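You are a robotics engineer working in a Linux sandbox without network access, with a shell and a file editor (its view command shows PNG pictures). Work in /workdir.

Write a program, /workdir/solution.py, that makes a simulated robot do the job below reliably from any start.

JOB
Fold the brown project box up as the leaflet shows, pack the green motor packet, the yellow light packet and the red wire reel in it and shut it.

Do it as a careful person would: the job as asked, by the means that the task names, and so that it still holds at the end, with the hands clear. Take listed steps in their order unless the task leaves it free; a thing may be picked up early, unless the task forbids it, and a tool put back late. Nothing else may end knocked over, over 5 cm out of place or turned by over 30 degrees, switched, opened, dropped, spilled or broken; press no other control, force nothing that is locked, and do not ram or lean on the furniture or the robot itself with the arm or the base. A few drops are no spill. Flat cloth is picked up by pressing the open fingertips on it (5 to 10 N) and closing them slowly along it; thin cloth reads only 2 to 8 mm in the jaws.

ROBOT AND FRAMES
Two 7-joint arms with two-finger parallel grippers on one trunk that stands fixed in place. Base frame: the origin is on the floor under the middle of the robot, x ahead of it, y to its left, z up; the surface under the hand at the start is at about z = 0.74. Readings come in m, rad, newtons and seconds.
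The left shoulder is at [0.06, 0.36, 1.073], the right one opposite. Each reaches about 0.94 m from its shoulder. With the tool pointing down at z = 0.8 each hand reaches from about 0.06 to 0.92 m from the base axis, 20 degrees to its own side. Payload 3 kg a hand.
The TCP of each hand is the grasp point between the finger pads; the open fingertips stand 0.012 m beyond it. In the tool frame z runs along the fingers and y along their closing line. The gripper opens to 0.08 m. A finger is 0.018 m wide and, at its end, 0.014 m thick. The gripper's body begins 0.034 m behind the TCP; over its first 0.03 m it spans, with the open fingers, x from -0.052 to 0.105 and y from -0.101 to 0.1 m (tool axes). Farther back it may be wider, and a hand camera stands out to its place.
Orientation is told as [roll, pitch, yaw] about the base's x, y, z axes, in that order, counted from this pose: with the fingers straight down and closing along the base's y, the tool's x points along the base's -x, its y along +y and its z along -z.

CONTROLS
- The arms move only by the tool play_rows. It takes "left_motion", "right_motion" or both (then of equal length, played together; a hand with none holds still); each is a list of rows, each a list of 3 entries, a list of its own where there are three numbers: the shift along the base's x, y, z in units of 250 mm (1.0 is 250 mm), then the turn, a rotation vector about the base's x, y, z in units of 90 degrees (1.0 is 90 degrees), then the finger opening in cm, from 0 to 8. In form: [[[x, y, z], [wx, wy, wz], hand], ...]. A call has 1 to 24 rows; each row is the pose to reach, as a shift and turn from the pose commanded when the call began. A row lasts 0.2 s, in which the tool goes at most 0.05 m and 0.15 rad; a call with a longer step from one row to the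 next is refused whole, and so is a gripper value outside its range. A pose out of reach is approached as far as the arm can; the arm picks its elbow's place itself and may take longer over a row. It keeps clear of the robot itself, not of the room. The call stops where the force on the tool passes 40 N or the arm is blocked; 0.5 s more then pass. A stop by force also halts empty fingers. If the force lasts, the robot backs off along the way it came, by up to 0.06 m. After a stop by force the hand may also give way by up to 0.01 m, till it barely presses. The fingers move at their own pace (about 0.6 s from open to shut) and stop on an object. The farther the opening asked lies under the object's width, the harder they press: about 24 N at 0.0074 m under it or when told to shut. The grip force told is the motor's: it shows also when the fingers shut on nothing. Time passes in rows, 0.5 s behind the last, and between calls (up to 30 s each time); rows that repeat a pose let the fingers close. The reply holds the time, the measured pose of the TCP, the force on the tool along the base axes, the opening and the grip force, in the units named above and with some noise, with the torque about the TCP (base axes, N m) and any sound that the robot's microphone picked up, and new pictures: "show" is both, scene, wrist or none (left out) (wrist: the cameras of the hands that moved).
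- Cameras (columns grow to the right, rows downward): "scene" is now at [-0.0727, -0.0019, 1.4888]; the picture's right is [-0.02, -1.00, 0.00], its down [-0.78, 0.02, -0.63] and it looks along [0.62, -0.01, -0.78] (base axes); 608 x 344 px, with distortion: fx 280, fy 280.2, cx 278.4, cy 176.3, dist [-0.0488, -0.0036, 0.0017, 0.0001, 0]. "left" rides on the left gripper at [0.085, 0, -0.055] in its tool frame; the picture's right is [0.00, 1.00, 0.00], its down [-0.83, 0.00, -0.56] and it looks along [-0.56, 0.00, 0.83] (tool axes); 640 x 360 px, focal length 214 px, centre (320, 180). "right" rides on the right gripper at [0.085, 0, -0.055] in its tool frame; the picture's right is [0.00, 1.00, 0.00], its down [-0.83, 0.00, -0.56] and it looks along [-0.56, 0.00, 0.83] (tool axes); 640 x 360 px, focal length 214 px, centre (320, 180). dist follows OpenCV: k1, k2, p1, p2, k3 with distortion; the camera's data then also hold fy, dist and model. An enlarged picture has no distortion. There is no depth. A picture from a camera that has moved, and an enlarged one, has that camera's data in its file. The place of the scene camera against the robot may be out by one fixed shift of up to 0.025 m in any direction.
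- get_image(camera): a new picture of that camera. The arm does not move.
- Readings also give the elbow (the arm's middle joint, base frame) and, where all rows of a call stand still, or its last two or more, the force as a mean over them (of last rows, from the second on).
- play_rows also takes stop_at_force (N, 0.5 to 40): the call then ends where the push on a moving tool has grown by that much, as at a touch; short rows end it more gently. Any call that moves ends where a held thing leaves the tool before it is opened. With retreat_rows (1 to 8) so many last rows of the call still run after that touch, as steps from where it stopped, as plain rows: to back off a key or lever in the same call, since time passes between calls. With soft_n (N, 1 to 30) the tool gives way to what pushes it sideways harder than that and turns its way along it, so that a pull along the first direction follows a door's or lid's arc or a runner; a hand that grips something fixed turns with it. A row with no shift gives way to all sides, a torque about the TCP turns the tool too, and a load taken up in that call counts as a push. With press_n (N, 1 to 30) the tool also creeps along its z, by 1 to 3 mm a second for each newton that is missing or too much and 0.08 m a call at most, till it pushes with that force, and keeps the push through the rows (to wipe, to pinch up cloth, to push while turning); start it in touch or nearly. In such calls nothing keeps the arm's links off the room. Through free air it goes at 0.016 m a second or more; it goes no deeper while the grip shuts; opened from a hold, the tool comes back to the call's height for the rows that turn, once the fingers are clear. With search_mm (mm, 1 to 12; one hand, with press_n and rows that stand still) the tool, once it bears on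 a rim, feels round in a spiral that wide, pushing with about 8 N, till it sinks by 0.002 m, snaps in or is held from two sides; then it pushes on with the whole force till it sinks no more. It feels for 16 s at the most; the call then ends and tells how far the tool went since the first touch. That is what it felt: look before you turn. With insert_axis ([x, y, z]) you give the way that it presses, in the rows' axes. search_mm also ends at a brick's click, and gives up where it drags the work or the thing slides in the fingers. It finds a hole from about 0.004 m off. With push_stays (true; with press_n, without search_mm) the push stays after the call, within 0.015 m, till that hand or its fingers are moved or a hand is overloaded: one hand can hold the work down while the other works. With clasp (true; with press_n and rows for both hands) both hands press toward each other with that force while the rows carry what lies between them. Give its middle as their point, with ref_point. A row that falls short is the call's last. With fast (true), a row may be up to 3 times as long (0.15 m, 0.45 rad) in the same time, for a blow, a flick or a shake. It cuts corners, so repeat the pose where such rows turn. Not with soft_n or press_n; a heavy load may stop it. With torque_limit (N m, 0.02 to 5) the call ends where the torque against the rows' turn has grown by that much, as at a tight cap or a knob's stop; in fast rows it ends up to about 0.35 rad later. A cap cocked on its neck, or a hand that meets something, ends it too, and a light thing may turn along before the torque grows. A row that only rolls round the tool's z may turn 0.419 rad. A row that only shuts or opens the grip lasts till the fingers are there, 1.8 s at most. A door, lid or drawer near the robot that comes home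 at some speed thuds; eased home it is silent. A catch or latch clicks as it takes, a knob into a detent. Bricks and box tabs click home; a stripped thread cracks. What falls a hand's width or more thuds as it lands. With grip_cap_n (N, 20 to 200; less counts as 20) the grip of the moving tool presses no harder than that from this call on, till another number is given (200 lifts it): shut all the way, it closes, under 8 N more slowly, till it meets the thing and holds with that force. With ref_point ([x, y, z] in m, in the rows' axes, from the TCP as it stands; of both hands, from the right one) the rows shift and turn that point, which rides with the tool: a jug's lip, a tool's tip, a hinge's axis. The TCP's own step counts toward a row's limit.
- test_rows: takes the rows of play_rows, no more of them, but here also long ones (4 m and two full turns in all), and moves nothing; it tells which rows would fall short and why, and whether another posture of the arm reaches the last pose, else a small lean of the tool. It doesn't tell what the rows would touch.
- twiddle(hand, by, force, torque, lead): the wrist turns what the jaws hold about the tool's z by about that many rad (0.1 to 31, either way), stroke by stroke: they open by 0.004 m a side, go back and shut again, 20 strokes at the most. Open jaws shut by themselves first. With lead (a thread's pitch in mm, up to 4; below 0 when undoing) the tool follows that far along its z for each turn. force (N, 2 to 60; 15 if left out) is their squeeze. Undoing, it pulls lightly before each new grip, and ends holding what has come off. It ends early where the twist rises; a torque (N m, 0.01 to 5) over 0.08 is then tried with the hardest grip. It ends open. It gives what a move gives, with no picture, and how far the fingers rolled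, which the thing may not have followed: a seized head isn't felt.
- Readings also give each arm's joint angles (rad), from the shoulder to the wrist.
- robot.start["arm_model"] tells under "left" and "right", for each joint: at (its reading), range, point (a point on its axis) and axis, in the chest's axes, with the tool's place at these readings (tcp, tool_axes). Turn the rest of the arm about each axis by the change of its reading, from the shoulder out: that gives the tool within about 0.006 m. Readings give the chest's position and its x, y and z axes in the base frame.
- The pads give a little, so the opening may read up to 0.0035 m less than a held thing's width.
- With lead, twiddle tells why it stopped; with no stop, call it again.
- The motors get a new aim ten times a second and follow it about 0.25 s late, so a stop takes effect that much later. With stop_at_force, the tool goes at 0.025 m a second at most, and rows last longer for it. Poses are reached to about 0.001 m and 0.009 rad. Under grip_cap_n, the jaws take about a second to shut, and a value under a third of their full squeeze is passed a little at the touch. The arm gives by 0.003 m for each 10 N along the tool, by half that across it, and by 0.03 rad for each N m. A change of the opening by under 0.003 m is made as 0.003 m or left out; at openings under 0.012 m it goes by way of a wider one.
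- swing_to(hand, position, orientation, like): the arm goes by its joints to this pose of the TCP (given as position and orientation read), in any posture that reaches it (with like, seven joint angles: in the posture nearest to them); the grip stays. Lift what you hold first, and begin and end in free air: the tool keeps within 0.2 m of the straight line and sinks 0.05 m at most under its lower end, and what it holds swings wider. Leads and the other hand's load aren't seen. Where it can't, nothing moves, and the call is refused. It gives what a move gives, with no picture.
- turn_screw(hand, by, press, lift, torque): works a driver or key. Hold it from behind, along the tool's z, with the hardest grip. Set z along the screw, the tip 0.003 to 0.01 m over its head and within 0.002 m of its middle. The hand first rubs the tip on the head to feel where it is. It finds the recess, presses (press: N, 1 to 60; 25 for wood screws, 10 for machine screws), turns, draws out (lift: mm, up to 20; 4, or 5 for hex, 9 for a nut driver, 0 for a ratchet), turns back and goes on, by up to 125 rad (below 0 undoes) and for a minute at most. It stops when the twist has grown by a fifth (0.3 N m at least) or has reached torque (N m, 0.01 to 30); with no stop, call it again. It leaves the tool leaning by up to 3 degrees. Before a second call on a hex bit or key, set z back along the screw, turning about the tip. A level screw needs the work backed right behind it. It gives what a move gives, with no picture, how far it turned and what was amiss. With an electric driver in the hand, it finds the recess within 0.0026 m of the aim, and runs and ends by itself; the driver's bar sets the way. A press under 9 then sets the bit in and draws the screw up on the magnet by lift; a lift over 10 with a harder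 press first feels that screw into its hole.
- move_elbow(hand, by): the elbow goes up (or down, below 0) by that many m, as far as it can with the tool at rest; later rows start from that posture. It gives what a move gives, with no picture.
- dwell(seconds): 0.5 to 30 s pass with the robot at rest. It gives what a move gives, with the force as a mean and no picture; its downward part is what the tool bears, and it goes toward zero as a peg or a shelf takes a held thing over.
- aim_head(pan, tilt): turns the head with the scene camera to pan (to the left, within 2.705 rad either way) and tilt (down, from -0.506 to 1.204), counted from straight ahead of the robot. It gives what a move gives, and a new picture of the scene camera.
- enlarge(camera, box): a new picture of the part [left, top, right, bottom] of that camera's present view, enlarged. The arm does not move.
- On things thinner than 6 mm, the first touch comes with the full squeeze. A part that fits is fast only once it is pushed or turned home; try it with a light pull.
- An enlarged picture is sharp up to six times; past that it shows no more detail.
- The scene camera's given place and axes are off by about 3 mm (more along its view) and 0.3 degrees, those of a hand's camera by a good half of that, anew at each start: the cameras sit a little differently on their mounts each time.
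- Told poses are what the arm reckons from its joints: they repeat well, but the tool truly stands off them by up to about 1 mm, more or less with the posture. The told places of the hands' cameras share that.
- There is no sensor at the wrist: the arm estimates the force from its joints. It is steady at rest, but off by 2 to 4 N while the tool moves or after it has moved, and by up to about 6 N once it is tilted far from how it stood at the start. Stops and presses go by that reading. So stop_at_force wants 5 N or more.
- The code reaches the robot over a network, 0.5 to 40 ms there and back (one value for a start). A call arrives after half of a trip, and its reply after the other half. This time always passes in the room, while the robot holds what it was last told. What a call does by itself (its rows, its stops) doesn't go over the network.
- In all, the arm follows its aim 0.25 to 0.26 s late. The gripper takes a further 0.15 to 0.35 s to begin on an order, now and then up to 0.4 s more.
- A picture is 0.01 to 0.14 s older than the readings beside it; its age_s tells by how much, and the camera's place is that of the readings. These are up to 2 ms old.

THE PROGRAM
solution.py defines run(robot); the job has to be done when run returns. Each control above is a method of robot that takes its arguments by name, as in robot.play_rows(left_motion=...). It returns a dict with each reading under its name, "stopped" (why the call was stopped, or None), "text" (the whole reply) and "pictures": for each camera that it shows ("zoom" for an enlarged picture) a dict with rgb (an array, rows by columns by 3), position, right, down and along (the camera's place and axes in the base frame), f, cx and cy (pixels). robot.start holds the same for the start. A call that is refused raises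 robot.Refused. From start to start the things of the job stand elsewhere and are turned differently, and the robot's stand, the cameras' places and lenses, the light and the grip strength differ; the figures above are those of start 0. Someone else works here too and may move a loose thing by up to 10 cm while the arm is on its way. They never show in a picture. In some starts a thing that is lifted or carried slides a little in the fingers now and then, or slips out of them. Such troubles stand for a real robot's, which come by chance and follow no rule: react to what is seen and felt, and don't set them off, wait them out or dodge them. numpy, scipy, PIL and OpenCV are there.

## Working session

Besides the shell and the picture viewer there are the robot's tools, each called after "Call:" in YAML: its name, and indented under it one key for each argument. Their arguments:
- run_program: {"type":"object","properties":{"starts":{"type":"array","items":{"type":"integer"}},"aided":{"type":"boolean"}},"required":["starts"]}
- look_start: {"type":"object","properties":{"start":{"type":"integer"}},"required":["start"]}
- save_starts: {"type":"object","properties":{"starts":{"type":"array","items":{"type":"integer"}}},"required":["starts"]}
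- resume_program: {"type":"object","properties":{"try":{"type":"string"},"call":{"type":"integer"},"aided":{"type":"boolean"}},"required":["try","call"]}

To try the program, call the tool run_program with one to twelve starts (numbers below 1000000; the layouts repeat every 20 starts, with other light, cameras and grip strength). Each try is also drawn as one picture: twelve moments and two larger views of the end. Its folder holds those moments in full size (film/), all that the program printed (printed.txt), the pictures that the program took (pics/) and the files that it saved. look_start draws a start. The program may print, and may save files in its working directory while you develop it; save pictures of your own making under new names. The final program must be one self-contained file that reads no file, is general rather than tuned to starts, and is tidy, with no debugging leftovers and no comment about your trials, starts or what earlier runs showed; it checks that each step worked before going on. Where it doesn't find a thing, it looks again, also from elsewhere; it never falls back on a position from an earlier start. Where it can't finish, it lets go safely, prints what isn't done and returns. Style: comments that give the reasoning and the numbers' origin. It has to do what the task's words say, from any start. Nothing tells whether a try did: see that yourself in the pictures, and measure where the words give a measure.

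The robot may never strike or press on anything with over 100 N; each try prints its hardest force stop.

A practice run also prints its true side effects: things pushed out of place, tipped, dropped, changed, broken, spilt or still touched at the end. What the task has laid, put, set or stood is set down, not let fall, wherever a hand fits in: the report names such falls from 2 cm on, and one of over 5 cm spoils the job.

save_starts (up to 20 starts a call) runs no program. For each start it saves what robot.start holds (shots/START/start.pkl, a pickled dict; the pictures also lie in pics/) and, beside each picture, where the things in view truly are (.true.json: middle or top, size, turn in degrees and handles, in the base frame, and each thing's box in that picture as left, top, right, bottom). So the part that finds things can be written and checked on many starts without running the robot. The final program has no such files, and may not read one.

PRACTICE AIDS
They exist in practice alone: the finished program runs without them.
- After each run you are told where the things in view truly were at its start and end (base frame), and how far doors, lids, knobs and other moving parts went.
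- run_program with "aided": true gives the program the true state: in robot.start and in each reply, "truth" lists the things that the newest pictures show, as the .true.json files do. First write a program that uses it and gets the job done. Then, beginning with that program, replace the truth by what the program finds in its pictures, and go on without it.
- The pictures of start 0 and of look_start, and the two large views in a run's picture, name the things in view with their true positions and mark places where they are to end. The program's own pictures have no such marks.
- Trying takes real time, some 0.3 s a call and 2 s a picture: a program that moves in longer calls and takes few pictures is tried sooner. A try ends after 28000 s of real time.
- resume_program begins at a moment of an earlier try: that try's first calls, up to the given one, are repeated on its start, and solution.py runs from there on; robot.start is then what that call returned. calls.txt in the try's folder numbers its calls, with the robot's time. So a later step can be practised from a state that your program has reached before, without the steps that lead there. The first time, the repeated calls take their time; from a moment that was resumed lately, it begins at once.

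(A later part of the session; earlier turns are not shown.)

```bash
cd /workdir; ls; ls src dev; wc -l src/*; cat src/a_base.py
```

```text
dev
pics
runs
shots
solution.py
src
start0
dev:
build
c1.py
c10.py
c11.py
c2.py
c3.py
c4.py
c5.py
c6.py
c7.py
c8.py
c9.py
core.py
dry.py
dry2.py
dry3.py
dry4.py
e1.py
e2.py
e3.py
e4.py
e5.py
e6.py
e7.py
e8.py
ed.py
h1.py
hook.py
jr.py
lg
lib0.py
lib1.py
lk.py
mk
mont.py
q1.py
q2.py
q3.py
q4.py
q5.py
q6.py
q7.py
q8.py
q9.py
r1.py
r2.py
rect.py
s1.py
shut59.py
src_070
src_076
src_077
src_080
src_084
src_table_order
steps.py
t1.py
t2.py
t3.py
v0.py
v1.py
v2.py
v3.py
v4.py
v5.py
v6.py
v7.py
x1.py
x2.py
x3.py
x4.py
x5.py
x6.py

src:
a_base.py
b_view.py
c_model.py
d_find.py
e_arms.py
f_bench.py
g_fold.py
h_job.py
   96 src/a_base.py
   50 src/b_view.py
  141 src/c_model.py
  232 src/d_find.py
  156 src/e_arms.py
  184 src/f_bench.py
  359 src/g_fold.py
  275 src/h_job.py
 1493 total
"""Folds the project box, packs the two packets and the reel in it and shuts it.

Lengths are in mm and angles in degrees. The box frame has its origin on the table under the
middle of the box's floor, X along the front wall, Y toward the lid and Z up. The blank is first
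turned so that its lid lies to the robot's left: then one hand can hold it down while the other
folds. Card springs back to about 0.6 of the angle that it was held at, so every flap that has
to stand by itself is bent well past its place and held there for a while.
"""
import re
from collections import namedtuple
from contextlib import suppress
from functools import partial

import cv2
import numpy as np
from scipy import ndimage
from scipy.spatial.transform import Rotation

TABLE = 740.0       # the table's height as given; the fingers feel for it where a mm matters


class Upset(Exception):
    """A move was stopped, or something is not where it was taken to be: look again and retry."""


class GiveUp(Exception):
    """The job cannot be carried on."""


# ---------------------------------------------------------------- geometry

def sind(a):
    return np.sin(np.radians(a))


def cosd(a):
    return np.cos(np.radians(a))


def unit(a):
    return np.array([cosd(a), sind(a)])


def wrap(a, middle=0.0):
    return (a - middle + 180) % 360 - 180 + middle


def finer(path, parts):
    """The path with each leg cut into so many parts."""
    return [row for a, b in zip(path, path[1:]) for row in np.linspace(a, b, parts, endpoint=False)] + [path[-1]]


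def matrix(rotvec):
    return Rotation.from_rotvec(rotvec).as_matrix()


def rotvec(R):
    return Rotation.from_matrix(R).as_rotvec()


def about(axis, a):
    return matrix(np.radians(a) * np.eye(3)['xyz'.index(axis)])


DOWN = np.diag([-1.0, 1.0, -1.0])   # the tool's axes at orientation zero
Pose = namedtuple('Pose', 'p R o')  # point between the fingertips, tool axes, opening


def moved(q, x=0.0, y=0.0, z=0.0):
    return q._replace(p=q.p + [x, y, z])


class Frame:
    """An upright frame on the table."""

    def __init__(self, x, y, yaw):
        self.c = np.array([x, y, TABLE])
        self.yaw = wrap(yaw)
        self.R = about('z', yaw)

    def point(self, x, y, z=0.0):
        return self.c + self.R @ [x, y, z]

    def place(self, points):
        return self.c + points @ self.R.T

    def local(self, points):
        return (points - self.c) @ self.R

    def pose(self, x, y, z, heading, o=0.0, lx=0.0, ly=0.0, ref=(0.0, 0.0)):
        """A hand pointing down, turned to `heading`, its wrist leaning by lx toward X and by ly
        toward Y. The fingertip point that lies `ref` (along X, Y) off their middle is at x, y, z."""
        lean = self.R @ about('x', -ly) @ about('y', lx)
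        return Pose(self.point(x, y, z) - lean @ [*ref, 0.0], lean @ about('z', heading) @ DOWN, o)
```

```bash
cd /workdir; cat src/e_arms.py
```

```text
# ---------------------------------------------------------------- the arms

TIP = 12.0          # the fingertips stand this far beyond the TCP
HALF = 8.7          # half a finger's width
BACK = 13.7         # from a finger's pad to its back
SIDE = {'left': 1, 'right': -1}
OTHER = {'left': 'right', 'right': 'left'}
ACROSS = {'left': -90, 'right': 90}     # closing along X, the camera away from the other hand
SHOULDER = np.array([60, 360])          # the left one's x and y
# From the arm model: a hand's joints at its own side of the table, with the elbow 160 mm out.
ELBOW_OUT = np.radians([-89, 30, 87, 149, -50, 41, -51])


def heading(hand, R):
    """A tool's turn about the vertical, within that wrist's range, and its lean."""
    axis = np.cross([0, 0, -1], R[:, 2])
    lean = matrix(axis * np.arctan2(np.linalg.norm(axis), -R[2, 2]) / max(np.linalg.norm(axis), 1e-9))
    x = -(lean.T @ R)[:, 0]
    return wrap(np.degrees(np.arctan2(x[1], x[0])), -80 * SIDE[hand]), lean


def tcp(q):
    return q.p - TIP * q.R[:, 2]


class Arms:
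    """Plays lists of poses. `aim` is what each hand was last told: where it presses on
    something, it lags behind that by 1 mm for each 2 to 3 N."""

    def __init__(self, robot):
        self.robot, self.readings = robot, dict(robot.start)
        self.aim = {hand: self.pose(hand) for hand in SIDE}
        self.clicks, self.cramped, self.pinching = 0, set(), False

    def call(self, control, **arguments):
        try:
            reply = getattr(self.robot, control)(**arguments)
        except self.robot.Refused as refusal:
            raise Upset(f'{control} was refused: {refusal}')
        self.readings.update(reply)
        self.clicks += sum(line.count('click') for line in reply['text'].split('\n') if line.startswith('heard'))
        return reply

    def wait(self, seconds):
        self.call('dwell', seconds=seconds)

    def pose(self, hand):
        R = Rotation.from_euler('xyz', self.readings[hand + '_orientation']).as_matrix() @ DOWN
        return Pose(1000 * np.array(self.readings[hand + '_position']) + TIP * R[:, 2], R,
                    1000 * self.readings[hand + '_opening'])

    def lag(self, hand):
        return self.pose(hand).p - self.aim[hand].p

    def sync(self, hand):
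        self.aim[hand] = self.pose(hand)._replace(o=self.aim[hand].o)

    def rows(self, ways):
        """The hands' ways, cut into equally many rows of at most 40 mm and 0.13 rad."""
        rows = {hand: [self.aim[hand]] for hand in ways}
        for k in range(max(map(len, ways.values()))):
            legs = {hand: (rows[hand][-1], way[min(k, len(way) - 1)]) for hand, way in ways.items()}
            count = 1 + int(max(max(np.linalg.norm(b.p - a.p) / 40.01, np.linalg.norm(rotvec(b.R @ a.R.T)) / 0.13)
                                for a, b in legs.values()))
            for hand, (a, b) in legs.items():
                rows[hand] += [Pose(a.p + t * (b.p - a.p), matrix(t * rotvec(b.R @ a.R.T)) @ a.R, b.o)
                               for t in np.arange(1, count + 1) / count]
        return {hand: poses[1:] for hand, poses in rows.items()}

    def play(self, ways, pinching=False, **options):
        """Takes each hand through its poses; tells whether a touch that was asked for ended that.

        Card that slides between `pinching` fingers is reported as lost, which is no harm."""
        rows, self.pinching = self.rows(ways), pinching
        while all(rows.values()):
            motions = {hand + '_motion': [[list((tcp(q) - tcp(self.aim[hand])) / 250),
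                                           list(rotvec(q.R @ self.aim[hand].R.T) / (np.pi / 2)),
                                           float(np.clip(q.o / 10, 0, 8))] for q in poses[:24]]
                       for hand, poses in rows.items()}
            stop = self.call('play_rows', **motions, **options)['stopped']
            row = re.search(r'row (\d+)', stop or '')
            done = max(int(row[1]), 1) if row else 24
            for hand, poses in rows.items():
                self.aim[hand], rows[hand] = poses[:done][-1], poses[done:]
                if stop:
                    self.sync(hand)
                elif np.linalg.norm(self.lag(hand)) > 14:
                    self.cramped.add(hand)
                    self.sync(hand)
                    raise Upset(f'the {hand} hand fell short of its aim')
            for hand in set(SIDE) - set(rows) if stop else ():
                # A stop also takes the push off the hand that holds the box: it is to be renewed.
                rows[hand] = [self.aim[hand]]
                self.sync(hand)
            if stop and 'left the tool' in stop:
                if not pinching:
                    raise Upset('the hand lost what it held')
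                rows = self.rows({hand: poses or [self.aim[hand]] for hand, poses in rows.items()})
            elif stop and 'stop_at_force' in options:
                return True
            elif stop:
                raise Upset(stop)
        return False

    def move(self, hand, poses, **options):
        return self.play({hand: poses}, **options)

    def elbow_out(self, hand):
        """How far the elbow stands out to its own side of the line from the shoulder to the hand."""
        shoulder = SHOULDER * [1, SIDE[hand]]
        (x, y), (u, v) = self.pose(hand).p[:2] - shoulder, 1000 * np.array(self.readings[hand + '_elbow'][:2]) - shoulder
        return SIDE[hand] * (x * v - y * u) / np.hypot(x, y)

    def swing(self, hand, q, share):
        """To q by the joints, that share of the way into the posture with the elbow out."""
        joints = np.array(self.readings[hand + '_joint angles'])
        self.call('swing_to', hand=hand, position=list(tcp(q) / 1000),
                  orientation=list(Rotation.from_matrix(q.R @ DOWN).as_euler('xyz')),
                  like=list(joints + share * (ELBOW_OUT - joints)))
        self.aim[hand] = q._replace(o=self.aim[hand].o)

    def spread(self, hand):
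        """Swings the elbow out. At this reach the upper arm stands upright, so it can get there from
        any posture, and short swings keep the hand within some 20 mm of its place."""
        q = Frame(600, 400 * SIDE[hand], 0).pose(0, 0, 240, ACROSS[hand], 80)
        self.travel(100, **{hand: q})
        for share in (1 / 4, 1 / 3, 1 / 2, 1):
            self.swing(hand, q, share)

    def untangle(self, hand):
        """Rows don't get a flipped wrist back. A swing does, from high enough to clear the open lid."""
        with suppress(Upset):
            self.move(hand, [moved(self.aim[hand], z=max(0, TABLE + 280 - self.aim[hand].p[2]))])
        self.swing(hand, Frame(450, 400 * SIDE[hand], 0).pose(0, 0, 280, ACROSS[hand]), 1)
        self.cramped.discard(hand)

    def way(self, hand, goal, high):
        """Up to `high` over the table, across, and down to the goal; the wrist turns within its range."""
        start = self.aim[hand]
        (turn, lean), (end_turn, end_lean) = heading(hand, start.R), heading(hand, goal.R)
        a, b = (np.maximum(q.p, [-np.inf, -np.inf, TABLE + high]) for q in (start, goal))
        return [start._replace(p=a)] + [
            Pose(a + t * (b - a), matrix(t * rotvec(end_lean @ lean.T)) @ lean
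                 @ about('z', turn + t * (end_turn - turn)) @ DOWN, goal.o) for t in (1 / 3, 2 / 3, 1)] + [goal]

    def travel(self, high, **goals):
        self.play({hand: self.way(hand, goal, high) for hand, goal in goals.items()})
        # In free air a hand can only lag where a stop has changed its aim.
        for hand in goals:
            if np.linalg.norm(self.lag(hand)) > 3:
                self.move(hand, [self.aim[hand]] * 2)
            if np.linalg.norm(self.lag(hand)) > 3:
                self.sync(hand)
                self.move(hand, [goals[hand]])
```

```bash
cd /workdir; cat src/f_bench.py
```

```text
# ---------------------------------------------------------------- keeping track

class Bench:
    """What is known of the box and the things, and the looks and holds that keep it true."""

    def __init__(self, robot):
        self.arms = Arms(robot)
        self.fix = {camera: np.zeros(6) for camera in ('scene', *SIDE)}
        self.white = {camera: np.zeros(2) for camera in self.fix}
        self.scene = None
        self.box = Frame(550, 0, 0)     # only says where to look first: in front of the robot
        self.angles, self.locked = {}, set()
        self.found = {}
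        self.held = None                # (hand, spot on the box, the hand's pose, the box's frame)

    def picture(self, camera):
        return View(self.arms.call('get_image', camera=camera)['pictures'][camera], self.fix[camera], self.white[camera])

    def close_up(self, points, margin):
        """An enlarged scene picture that holds these points and `margin` mm around them."""
        uv, size = self.scene.project(points, self.fix['scene']), np.array(self.scene.light.shape[::-1])
        half = size * min(0.5, ((np.ptp(uv, axis=0) / 2 + margin * self.scene.scale(points.mean(0))) / size).max())
        middle = np.clip((uv.min(0) + uv.max(0)) / 2, half, size - half)
        box = [int(v) for v in np.r_[middle - half, middle + half]]
        return View(self.arms.call('enlarge', camera='scene', box=box)['pictures']['zoom'], self.fix['scene'], self.white['scene'])

    def park(self, places, high, elbow):
        """Takes these hands to their places, with the elbows at least that far out."""
        self.arms.travel(high, **places)
        for hand, place in places.items():
            if not elbow < self.arms.elbow_out(hand) < 260:
                self.arms.spread(hand)
                self.arms.travel(100, **{hand: place})

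    def stand_back(self, *hands):
        """These hands, or both, go where they hide least of the table, higher than the open lid.
        An elbow that has strayed inward would hide it too."""
        self.park({hand: Frame(450, 400 * SIDE[hand], 0).pose(0, 0, 230, ACROSS[hand], 80) for hand in hands or SIDE}, 200, -60)

    def step_aside(self, *hands, high=70):
        """These hands go to their own sides of the box, out of the camera's and each other's way.
        The elbows have to stay out, or the wrists would meet over the box."""
        x, y, _ = self.box.point(0, MIDDLE)
        self.park({hand: Frame(max(x - 20, 430), y, 0).pose(0, 290 * SIDE[hand], 100, ACROSS[hand], 80) for hand in hands}, high, 90)

    def find_box(self, before=None):
        """Seeks the box all over the table. A fold that went amiss lies between its aim and `before`."""
        self.stand_back()
        for camera, white in self.white.items():
            white += table_look(self.picture(camera))[0]
        self.scene = self.picture('scene')
        top = TopView(self.scene)
        guesses = [self.angles]
        if before not in (None, self.angles):
            guesses += [{name: t * a + (1 - t) * before.get(name, 0) for name, a in self.angles.items()} for t in (0.5, 0)]
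        box, share, angles = max(((*top.box(guess, self.box.point(0, MIDDLE)), guess) for guess in guesses), key=lambda fit: fit[1])
        if share < 0.55:
            raise Upset('the box is not to be seen')
        self.angles = angles
        self.box = self.box_view(box, 70).place(box, self.angles, self.loose(), (25, 15, 8, 4))[0]

    def calibrate(self):
        """Fits the three cameras' mounts, and the flat blank's place, to five pictures of the blank.

        The scene camera may be out by 25 mm, the hands' by 2 mm; as each hand looks from two
        directions, its own error doesn't pass for a shift of the blank."""
        def scene_picture():
            return 'scene', self.close_up(np.vstack(box_solids(self.box, {})), 40)
        middle = Frame(*self.box.point(0, MIDDLE)[:2], 0)
        views = [scene_picture()]
        for x, y, turn in ((0, 110, 90), (-90, 130, 0)):
            self.arms.travel(220, **{hand: middle.pose(x, side * y, 220, -side * turn, 80) for hand, side in SIDE.items()})
            self.arms.wait(0.5)
            views += [(hand, self.picture(hand)) for hand in SIDE]
        # A second scene picture shows whether the blank lay still meanwhile.
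        self.stand_back()
        views.append(scene_picture())
        first = {camera: 3 + 6 * k for k, camera in enumerate(self.fix)}
        x, shares = align([(view, view.brown, lambda x, k=first[camera]: x[k:k + 6]) for camera, view in views],
                          lambda x: box_solids(Frame(*x[:3]), {}), [*self.box.c[:2], self.box.yaw] + [0] * 18,
                          [30, 30, 5] + [14] * 3 + [0.004] * 3 + ([1.5] * 3 + [0.002] * 3) * 2, (35, 25, 15, 8, 4, 3, 3))
        if shares.min() < 0.45:
            raise Upset('the pictures of the blank disagree')
        self.box = Frame(*x[:3])
        self.fix = {camera: x[k:k + 6] for camera, k in first.items()}

    def loose(self):
        return [name for name in self.angles if name not in self.locked]

    def box_view(self, frame, margin=25):
        return BoxView(self.close_up(np.vstack(box_solids(frame, self.angles)), margin))

    def look(self, *creases):
        """Takes the box's place, and the angles of these creases, from a close-up."""
        self.follow()
        seen, box, angles = self.box_view(self.box, 45 if creases else 25), self.box, dict(self.angles)
        for reaches in ((10, 6) if self.held else (20, 10, 6), (4, 3)):
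            for name in creases:
                angles = seen.crease(box, angles, name)
            box, share = seen.place(box, angles, self.loose(), reaches)
        # The hands hide much of a box that is being taken hold of. Else it is lost if 20 cm2 are amiss.
        if (creases or not self.held) and (share < 0.35 or seen.misfit(box, angles, slack=4) > 2000):
            raise Upset('the box is not where it was')
        self.angles = angles
        if share >= 0.35:
            self.box = box
            if self.held:
                self.held = (*self.held[:2], self.arms.pose(self.held[0]), box)

    def follow(self):
        """The hand that holds the box gives way by some mm to the other's push, and the box with it."""
        if self.held:
            hand, _, then, box = self.held
            now = self.arms.pose(hand)
            turn = np.degrees(rotvec(now.R @ then.R.T)[2])
            self.box = Frame(*(now.p + about('z', turn) @ (box.c - then.p))[:2], box.yaw + turn)

    def hold(self, hand, x, y, lean, o=80, top=3):
        """Pins the box with both fingertips on a level face at height `top`.

        The wrist leans away from the other hand's work. An aim 8.5 mm too deep presses with some 24 N."""
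        def pose(z):
            return self.box.pose(x, y, top + z, ACROSS[hand], o, ly=lean, ref=(0, HALF * np.sign(lean)))
        spot = (x, y, lean)
        if self.held and self.held[:2] == (hand, spot) and np.linalg.norm(self.arms.pose(hand).p - pose(0).p) < 3:
            return
        self.release()
        self.arms.travel(62, **{hand: pose(14)})
        self.look()
        self.arms.move(hand, [pose(z) for z in (10, 4, 2, 0, -2, -4, -6, -7.5, -8.5, -8.5)])
        if self.arms.lag(hand)[2] < 4:
            raise Upset('the fingers found nothing to hold down')
        self.held = (hand, spot, self.arms.pose(hand), self.box)
        self.look()

    def hold_front(self, y=-54.3, lean=-33):
        """The right hand pins the box by the top of the finished front wall. Some 3 mm farther in it
        would slip off; as much farther out it would tip the box."""
        self.hold('right', 0, y, lean, top=46)

    def release(self, back=0):
        """The holding hand eases off, rises and goes `back` to its own side."""
        if self.held:
            self.follow()
            hand, self.held = self.held[0], None
            q = self.arms.aim[hand]
            self.arms.move(hand, [moved(q, z=z) for z in (2, 5, 8, 12)] + [moved(q, y=SIDE[hand] * back, z=20 + back / 8)])

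    def let_go(self):
        """Frees both hands after an upset, the holding one last. Pinched card springs after the fingers
        and would rise with them, unless they open wide."""
        holder, self.held, wider = self.held and self.held[0], None, 60 if self.arms.pinching else 12
        for hand in sorted(SIDE, key=lambda hand: hand == holder):
            for _ in range(3):
                q = self.arms.pose(hand)
                q = q._replace(o=min(80, q.o + wider))
                try:
                    self.arms.move(hand, [q] * 5 + [moved(q, z=z) for z in (3, 10, max(10, TABLE + 110 - q.p[2]))])
                    break
                except Upset:
                    continue
        for hand in sorted(self.arms.cramped):
            with suppress(Upset):
                self.arms.untangle(hand)

    def attempt(self, what, step, *creases, tries=5):
        """Repeats step(number of the try) till it reports that it has worked."""
        upset, before = False, None
        for number in range(tries):
            try:
                if upset:
                    self.let_go()
                    self.find_box(before)
                    self.look(*creases)
                upset, before = False, dict(self.angles)
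                if step(number):
                    return
                print(f'Not yet able to {what}.')
            except Upset as trouble:
                print(f'While trying to {what}: {trouble}.')
                upset = True
        raise GiveUp(what)
```

```bash
cd /workdir; cat src/g_fold.py
```

```text
# ---------------------------------------------------------------- folding

END = {-1: 'near ', 1: 'far '}
CREEP = 11          # s; a crease that is kept bent goes on setting, with a time constant of 4 s
# A finger has to pass over the table and still meet the card's 3 mm edge, and its height is only
# known to 1 mm: so each try takes another.
CLEAR = (0.9, 1.4, 0.4, 1.1, 0.7)


def outer_face(angle, radius):
    """(distance beyond the crease, height) of a point on the outside of a panel at this angle."""
    return radius * unit(angle) + 1.5 * unit(angle - 90) + [0, 1.5]


class Folder(Bench):
    """The leaflet's steps. Each looks at what it has done and tells whether that will do; where
    a crease only falls a little short, each further try is content with a little less."""

    def press_edge(self, hand, pose, length, number):
        """Slides the finger along the table onto a panel's edge till it lags by 4.4 mm: with these
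        10 N the edge rises with it by friction. Returns how much farther out the edge was felt.

        pose(u, z) puts the lower edge of the finger's back u beyond the crease and z over the table."""
        low = CLEAR[number % len(CLEAR)]
        outward, felt = pose(1, 0).p - pose(0, 0).p, 0.0
        self.arms.move(hand, [pose(length + u, low + z) for u, z in (
            (8, 6), (8, 3), (8, 1.5), (7, 0.7), (5, 0.3), (2, 0), (0, 0), (-2, 0), (-4, 0), (-6, 0))])
        for _ in range(3):
            excess = self.arms.lag(hand) @ outward - 4.4
            if abs(excess) < 0.9:
                break
            # A quarter of any push goes into the hand that holds the box.
            before, felt = felt, max(-5, felt + np.clip(excess / 0.75, -5, 5))
            self.arms.move(hand, [pose(length - 6 + u, low) for u in ((before + felt) / 2, felt)])
        return felt

    def fold_side(self, end, number):
        name = END[end] + 'side'
        self.hold('left', 0, 112, 22)

        def pose(u, z):
            return self.box.pose(end * (89 + u), 28, z, 90, ly=-15, ref=(-end * BACK, -HALF))
        self.arms.travel(62, right=pose(50, 14))
        if self.angles.get(name, 0) < 12:
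            # A first lift by the edge leaves a gap under it. The finger keeps its pressure as the arm
            # is stiffer upward than sideways: it cuts the arc by up to 9.5 mm.
            felt = self.press_edge('right', pose, 42, number)
            self.arms.move('right', [pose(42 * cosd(a) - cut + felt, 0.4 + 40 * sind(a)) for a, cut in (
                (3, 6), (7, 6.5), (12, 7.5), (18, 8.5), (25, 9.5), (32, 9.5), (40, 8.5), (46, 7.5))]
                + [pose(44 + felt, 25), pose(48 + max(felt, 0), 12)])
            self.follow()
        # The finger goes into that gap and pushes the side over by its face, 10 mm below the edge.
        # The ears' roots meet the floor at 145 degrees. An aim of 164 presses on with 15 N, which
        # gains the 148 that leave the side upright, and bends the ears back a little. Drawn in for
        # the near side, the arm stands 2 mm lower, which is worth 4 degrees.
        self.arms.move('right', [pose(*row) for row in ((47, 4.5), (44, 2.5), (39, 2.5), (36, 3.5))]
                       + [pose(42 * cosd(a) - 4, 42 * sind(a) - 8.6) for a in (25, 37, 50, 62)] + [pose(7, 31.4)]
                       + [pose(*outer_face(a, 32)) for a in (95, 110, 125, 138, 148, 154, 160, 162 + 2 * end)])
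        self.arms.wait(CREEP)
        self.arms.move('right', [pose(*outer_face(a, 32)) for a in (120, 95)] + [pose(25, 34), pose(35, 60)])
        self.step_aside('right')
        self.angles.update({END[end] + 'front ear': -12, END[end] + 'back ear': -12})
        self.look(name)
        return self.angles[name] > 84 - 2 * number

    def fold_ear(self, end, wall, number):
        """wall: -1 for the front, 1 for the back."""
        name, hand = END[end] + ('front ear' if wall < 0 else 'back ear'), 'right' if wall < 0 else 'left'
        if wall < 0:
            self.hold('left', 0, 112, 22)
        else:
            self.hold_front()

        def push(a, o=20, off=0):
            """The outer finger on the outside of the ear, 40 mm from its crease. Pushed low, the
            ear doesn't take its side along."""
            clear = 1.5 + off + BACK / 2 * abs(cosd(a)) + HALF * abs(sind(a))
            x, y = [91, 53] + 40 * unit(a + 90) + clear * unit(a)
            return self.box.pose(end * (x - BACK / 2 - o / 2), wall * y, 7, ACROSS[hand], o)

        def inner(x, y, z, o):
            """The inner finger's pad at x."""
            return self.box.pose(end * (x + o / 2), wall * y, z, ACROSS[hand], o)
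        if wall < 0 and self.angles[END[end] + 'side'] > 90:
            # A side that leans inward would run the ear's tip into a slot of the floor: it is eased back.
            self.arms.travel(62, **{hand: inner(74, 20, 30, 50)})
            self.arms.move(hand, [inner(x, 20, 30, 50) for x in (80, 84, 87, 90, 90, 90, 80, 74)])
            self.angles[END[end] + 'side'] = 88
        self.arms.travel(62, **{hand: push(0, 50, 30)})
        self.arms.move(hand, [push(0, 50, 12), push(0, 50), push(15, 44), push(30, 36), push(45, 28)]
                       + [push(a) for a in (60, 78, 96, 114, 128, 100)])
        # Then the fingers slide on astride the side and pinch the ear toward it, to 155 degrees.
        self.arms.move(hand, [inner(*row) for row in (
            (30, 75, 12, 20), (35, 102, 20, 40), (58, 104, 24, 56), (58, 85, 24, 56), (58, 65, 24, 56),
            (56, 45, 24, 56), (60, 26, 24, 50), (66, 25, 24, 36), (70, 25, 24, 20), (70, 25, 24, 20))])
        self.arms.wait(6)
        # They leave along the ear's own arc, so as not to drag the side out of true.
        self.arms.move(hand, [inner(*row) for row in ((60, 28, 24, 30), (50, 45, 24, 41), (48, 70, 24, 46), (48, 70, 60, 46))])
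        self.step_aside(hand)
        self.angles[name] = 90
        self.look(name)
        return self.angles[name] > 78 - 4 * number

    def raise_front_wall(self, number):
        """The front wall, its top and the inner wall rise as one flap, 88 mm long."""
        self.hold('left', 0, 30, 17)

        def pose(u, z, roll=0):
            """The hand rolls back as the flap rises, or its body would meet it."""
            return self.box.pose(0, -56.6 - u, z, 0, ly=-roll, ref=(0, BACK))
        self.arms.travel(62, right=pose(96.4, 14))
        if self.angles.get('front wall', 0) < 8:
            felt = self.press_edge('right', pose, 88.4, number)
            self.arms.move('right', [pose((83.4 + felt + min(a, 15) / 8) * cosd(a), 0.4 + 84.4 * sind(a), max(0, a - 15) / 2)
                                     for a in (2, 4, 7, 11, 15, 20, 26, 32, 39)])
            self.arms.wait(4)
            self.arms.move('right', [pose(84, 45, 10), pose(96, 35, 6), pose(96, 8)])
            self.follow()
        # The ears don't stop this wall, and past upright it would wedge the sides apart.
        self.arms.move('right', [pose(94, 4), pose(92.5, 2.4), pose(85.5, 1.9), pose(82.5, 2.4)] + [
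            pose(*radius * unit(a), min(a / 1.5, 12 + a / 4)) for a, radius in (
                (5, 81), (12, 80), (20, 79), (30, 77), (42, 74), (54, 71), (66, 68), (78, 66), (90, 64))])
        self.arms.wait(6)
        self.arms.move('right', [pose(45, 60, 28), pose(80, 55, 20)])
        self.step_aside('right')
        self.angles.update({'wall top': 10, 'inner wall': 0})
        self.look('front wall')
        return self.angles['front wall'] > 35

    def roll_front_wall(self, number):
        """Rolls the inner wall over the ears and presses its two tabs into the floor's slots."""
        self.hold('left', 0, 82, 28)

        def leading(y, z, back=BACK):
            return self.box.pose(0, y, z, 0, 40, ly=-22, ref=(0, 20 + back))

        def curled(wall, curl):
            """On the inner wall, 29 mm out, where the wall top takes 0.56 of the curl."""
            u, z = 43 * unit(wall) + 6.9 * unit(wall + 0.56 * curl) + outer_face(wall + curl, 29)
            return leading(-56.6 - u, z)

        def astride(o, z, roll=0, out=0):
            """The outer pad on the upright front wall, which is 9 thick, or so far `out` from there."""
            return self.box.pose(0, -58.6 - out, z - o * sind(roll), 0, o, ly=-roll, ref=(0, -max(o, 9) / 2))

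        def bearing(o, z):
            """As astride, but leaning along the wall, so that the gripper's body is 37 mm over the fingertips."""
            return self.box.pose(4, -58.6, z, 0, o, lx=22, ref=(HALF, -max(o, 9) / 2))
        # The leading finger's tip takes the inner wall down into the box...
        if self.angles['wall top'] + self.angles['inner wall'] < 60:
            wide = 40
            self.arms.travel(70, right=moved(curled(30, 10), y=-15))
            self.arms.move('right', [curled(*row) for row in (
                (30, 10), (45, 12), (60, 14), (72, 16), (82, 20), (88, 30), (90, 45), (90, 58))]
                + [leading(y, z, 0) for y, z in ((-27, 59), (-24, 54), (-23, 49), (-23, 44), (-24, 39), (-26, 34))])
        else:
            # (a wall that has been rolled before reaches less far, and the trailing finger has to set it upright)
            wide = 28
            self.arms.travel(75, right=astride(40, 57, 35, 45))
            self.arms.move('right', [astride(40, 57, 35, out) for out in (35, 25, 17, 10, 5, 2)] + [astride(wide, 54, 35)] * 4
                           + [astride(wide, *row) for row in ((49, 32), (44, 29), (39, 26), (34, 22))])
        self.angles.update({'front wall': 90, 'wall top': 70, 'inner wall': 90})
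        # ...where the other hand has to make room for this one to come upright.
        self.release(back=100)
        # The tabs are longer than the wall is high: the fingers drag the inner wall up as they close.
        self.arms.move('right', [astride(min(o, wide), *row) for o, *row in (
            (40, 29, 16), (40, 23, 9), (37, 17, 3), (36, 10), (32, 7), (26, 7), (26, 7), (21, 9), (21, 9), (17, 11),
            (17, 11), (14, 13), (14, 13), (14, 14), (14, 14))], pinching=True)
        # The tabs now stand on the floor, short of their slots, and let go they would spring past them. So the body
        # bears on the wall top with some 12 N while a pinch draws them over the slots, and then presses them home.
        for _ in range(3):
            self.arms.move('right', [bearing(14, z) for z in (15, 13, 11.5, 10, 8.5, 7, 7)], pinching=True)
            self.arms.move('right', [bearing(0, 7)] * 6, pinching=True)
            self.arms.move('right', [bearing(14, 7)] * 6, pinching=True)
            self.arms.move('right', [bearing(14, z) for z in (6, 4.5, 3, 1.5, 0, 0, 0)], pinching=True)
            self.arms.move('right', [bearing(14, z) for z in (5, 10, 15)], pinching=True)
            if self.arms.clicks >= 2:
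                break
        self.arms.move('right', [bearing(14, 15)._replace(o=70)] * 4 + [moved(bearing(14, 15), z=50)._replace(o=70)], pinching=True)
        if self.arms.clicks < 2:
            raise Upset('the tabs have not clicked home')
        self.angles.update({'front wall': 90, 'wall top': 88, 'inner wall': 91})
        self.angles.update({end + name: 90 for end in END.values() for name in ('side', 'front ear')})
        self.locked = {name for name in self.angles if 'back' not in name}
        return True

    def raise_back_wall(self, number):
        """The back wall, the lid and its flap rise as one, 180 mm long."""
        self.hold_front()

        def pose(u, z, roll=0):
            return self.box.pose(0, 56.6 + u, z, 0, ly=roll, ref=(0, -BACK))

        def under(wall, lid, press=0):
            """The flap's edge lies 12 mm up the finger's back, which is pressed into it by `press`."""
            slope = wall + lid
            roll = np.clip(0.6 * (slope - 6), 0, 33)
            return pose(*43 * unit(wall) + outer_face(slope, 137.7 + felt - press) - 12 * unit(max(slope, 90 - roll)), roll)
        wall, lid, felt = self.angles.get('back wall', 0), self.angles.get('lid', 0), 0
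        if wall + lid < 6:
            self.arms.travel(62, left=pose(188.7, 14))
            felt = self.press_edge('left', pose, 180.7, number)
            self.arms.move('left', [pose((175.2 + felt) * cosd(a), 0.4 + 176 * sind(a), max(0, a - 12) / 2)
                                    for a in (1, 2, 4, 7, 11, 15, 20, 26, 32)])
            self.arms.wait(4)
            self.arms.move('left', [pose(165, 80, 10), pose(182, 60, 6), pose(192, 30), pose(192, 10)])
            self.follow()
            wall, lid = 0, 6
        else:
            self.arms.travel(190, left=under(wall, lid, -25))
        # The card doesn't slide on the finger, so the finger's path decides which crease bends. Left
        # to itself, the lid's crease would take half as much as the wall's.
        self.arms.move('left', [under(wall, lid, press) for press in (-8, -2, 1, 3)]
                       + [under(wall + t * (85 - wall), lid + 6 + 30 * t, 3 - 3 * t) for t in np.linspace(0, 1, 14)])
        self.arms.wait(6)
        self.arms.move('left', [under(85 - 45 * t, lid + 36 - 30 * t) for t in (0.25, 0.5, 0.75, 1, 1.2)])
        self.step_aside('left')
        self.angles.update({'back wall': 47, 'lid': 20})
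        self.look('lid', 'back wall')
        return self.angles['back wall'] > 36 - 2 * number

    def riding(self, name, angles, point, turn, o, tilt=0):
        """The pose of a hand that lies along the flat lid with its fingertips' middle at `point`, closes
        across it and points at its crease, and is then folded up with that panel."""
        R, t = folded({**self.angles, **angles})[name]
        return Pose(self.box.place(R @ point + t),
                    self.box.R @ R @ about('x', -90) @ about('y', tilt) @ about('z', turn) @ DOWN, o)

    def fold_wing(self, end, number):
        """The wings don't guide themselves into the box, so they have to stay past upright."""
        name = END[end] + 'wing'
        self.hold_front()
        wall, lid, wing = (self.angles.get(crease, 0) for crease in ('back wall', 'lid', name))

        def gripping(a, o, back=0):
            point = [end * (106 + back * sind(22)), 162 + back * cosd(22), 1.5]
            return self.riding(name, {name: a}, point, 90 * end - 90, o, 22 * end)

        def pinch(u, z, drawn=1, back=0):
            """The front pad's corner u beyond the crease and z over the lid's back, the rear pad's behind
            the lid, which is `drawn` forward. The hand leans out by 33 degrees, so that it clears the flap."""
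            across = np.clip(min(u + 28, 2 * u + 42), 0, 42)
            roll, o = np.degrees(np.arctan2(across / cosd(33), z)), np.hypot(across / cosd(33), z)
            x, y = [84.7 + u - across / 2, 179] + HALF * cosd(roll) * unit(-33) + back * unit(57)
            q, full = (self.riding('lid', {'back wall': wall + 16 * share, 'lid': lid + 9 * share},
                                   [end * x, y, z / 2 - HALF * sind(roll)], end * roll - 180, o, 33 * end) for share in (drawn, 1))
            return q._replace(R=full.R)
        if end < 0:
            # Here the hand points along the forearm, where the wrist may flip, unless the elbow is low.
            self.step_aside('left')
            self.arms.call('move_elbow', hand='left', by=1.22 - self.arms.readings['left_elbow'][2])
        beside = self.box.pose(end * 140, 200, 125, -90, 50)
        self.arms.travel(70, left=beside)
        if wing < 40:
            # The lid gives way to a push, but not to a twist.
            self.arms.move('left', [gripping(wing, 50, back) for back in (45, 20, 0)] + [gripping(wing, 0)])
            self.arms.move('left', [gripping(a, 0) for a in np.linspace(wing, 102, 15)], pinching=True)
            self.arms.wait(4)
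            self.arms.move('left', [gripping(a, 0) for a in (88, 74, 60)], pinching=True)
            self.arms.move('left', [gripping(60, 26)] * 3 + [gripping(60, 26, back) for back in (15, 45)], pinching=True)
        # The flap is in the way of more, so a pinch has to do the rest. A push on the wing's face would draw the
        # lid off the rear finger: till past upright the pad pushes the wing's edge, 36 mm out. As that doesn't
        # slide on it, the pad follows its arc; else it would drag the box along.
        self.arms.move('left', [pinch(30, 35, -0.5, back) for back in (45, 20, 0)] + [pinch(30, 35, drawn) for drawn in (0, 0.5, 1)])
        path = [(18, 35.3), (10.5, 38.7), (4, 40.2), (-3, 40.3), (-9, 38.8), (-13.5, 35.7), (-16.5, 31), (-18, 25), (-19.5, 18),
                (-21 - number, 12.2)]
        self.arms.move('left', [pinch(*row) for row in finer(path, 2) + path[-1:] * 3], pinching=True)
        self.arms.wait(CREEP)
        self.arms.move('left', [pinch(*row) for row in (
            (-18, 18), (-13, 28), (-5, 37), (8, 40), (20, 37), (20, 37, 0), (20, 37, -0.5), (20, 37, -0.5, 45))] + [beside], pinching=True)
        self.step_aside('left')
        self.angles[name] = 94
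        self.look('lid', 'back wall', name)
        return self.angles[name] > 88 - number

    def fold_flap(self, number):
        """The flap springs halfway back: against the front wall, that spring will keep the lid shut."""
        self.hold_front()
        wall, flap = self.angles['back wall'], self.angles.get('flap', 0)
        # The lid is drawn back to 40 degrees meanwhile, so that the hand needn't lean so far.
        back = max(wall + self.angles['lid'] - 40, 0)

        def gripping(share, o, rest, out=0):
            """The flap is bent by that share of the way from its angle at `rest` to 94 degrees."""
            return self.riding('flap', {'back wall': wall - share * back, 'flap': rest + share * (94 - rest)},
                               [0, 213 + out, 1.5], 0, o)
        self.arms.travel(190, left=gripping(0, 50, flap, 45))
        self.arms.move('left', [gripping(0, 50, flap, 20), gripping(0, 50, flap), gripping(0, 0, flap)])
        self.arms.move('left', [gripping(share, 0, flap) for share in np.linspace(0, 1, 15)], pinching=True)
        self.arms.wait(CREEP)
        self.arms.move('left', [gripping(share, 0, 55) for share in np.linspace(1, 0, 7)], pinching=True)
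        self.arms.move('left', [gripping(0, 30, 55, out) for out in (0, 0, 0, 15, 45)], pinching=True)
        self.step_aside('left', high=190)
        self.angles['flap'] = 55
        self.look('lid', 'back wall', 'flap')
        return self.angles['flap'] > 40

    def tuck_in(self):
        """The left hand brings the lid down while the right one tucks the flap in."""
        def span(radius, a, roll=37):
            """The leading finger on the lid. The other one, 62 mm behind, is beside the back wall."""
            back = BACK * np.clip((180 - a - roll) / 4, 0, 1)
            return self.box.pose(-22, *on_lid(radius, a), 0, 62, ly=roll, ref=(0, -31 - back))

        def clamp(a, roll=37):
            """As span, with the trailing finger on the back wall, which the lid's spring would push out."""
            return span((0.5 - 62 * cosd(roll) - 1.5 * sind(a)) / cosd(a), a, roll)

        def coming(y, z):
            return self.box.pose(-22, y, z, 0, 62, ly=35, ref=(0, -31 - BACK))

        def tuck(y, z):
            return self.box.pose(36, y, z, 90, 80, ly=-25, ref=(0, HALF))
        self.step_aside('left')
        self.hold_front(-55.5, -45)
        self.arms.travel(100, left=coming(215, 100))
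        self.arms.move('left', [coming(*row) for row in finer([(170, 100), (130, 108), (100, 122), (75, 128)], 3)]
                       + [span(*row) for row in ((82, 100), (76, 110), (70, 118), (68, 122), (66, 126), (64.5, 130),
                                                 (63, 134), (62.5, 138), (62, 141))] + [clamp(144), clamp(147)])
        self.arms.wait(5)
        self.angles.update({'back wall': 91, 'lid': 55})
        self.release(back=45)
        self.arms.move('right', [tuck(-100, 100)])
        self.look()
        # The fingertips bend the flap in till its edge is past the front wall, and go down with it.
        self.arms.move('right', [tuck(-70, 101), tuck(-59, 101)])
        path = finer([(148, -57, 90), (148, -53, 86), (149, -48, 80), (150, -43, 76), (152, -39.5, 72),
                      (157, -39, 63), (162, -39.5, 56), (166, -41, 55), (169, -44, 55)], 3)
        self.arms.play({'left': [clamp(a + 1) for a, _, _ in path], 'right': [tuck(y, z) for _, y, z in path]})
        self.arms.move('right', [tuck(-52, 56), tuck(-64, 58), tuck(-144, 75)])
        self.arms.move('left', [clamp(172, 35), clamp(174, 32), clamp(175, 30)])
        self.arms.wait(6)
        q = self.arms.aim['left']
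        self.arms.move('left', [moved(q, y=y, z=z) for y, z in ((2, 1), (5, 4), (8, 12), (20, 45))])
        self.step_aside(*SIDE)
        self.angles.update({'back wall': 87, 'lid': 87, 'flap': 90})
        self.look('lid')

    def shut(self, number):
        if self.angles['lid'] < 76:
            self.tuck_in()
        if self.angles['lid'] < 76:
            raise Upset('the lid has sprung open')
        # Nothing stops the lid at the rim, so the fingers press on its edge and the wall top at once.
        q = self.box.pose(0, -47, 0, 90, 80)
        self.arms.travel(75, right=moved(q, z=70))
        self.arms.move('right', [moved(q, z=z) for z in (62, 56, 52, 49, 47, 45, 43, 42)])
        self.arms.wait(CREEP)
        self.arms.move('right', [moved(q, z=z) for z in (44, 47, 52, 70)])
        self.step_aside('right')
        self.look('lid')
        return self.angles['lid'] > 86 - number


def on_lid(radius, a):
    """(Y, Z) on the outside of the lid when the back wall is upright; a is 180 when it is shut."""
    return [56, 43] + outer_face(a, radius)
```

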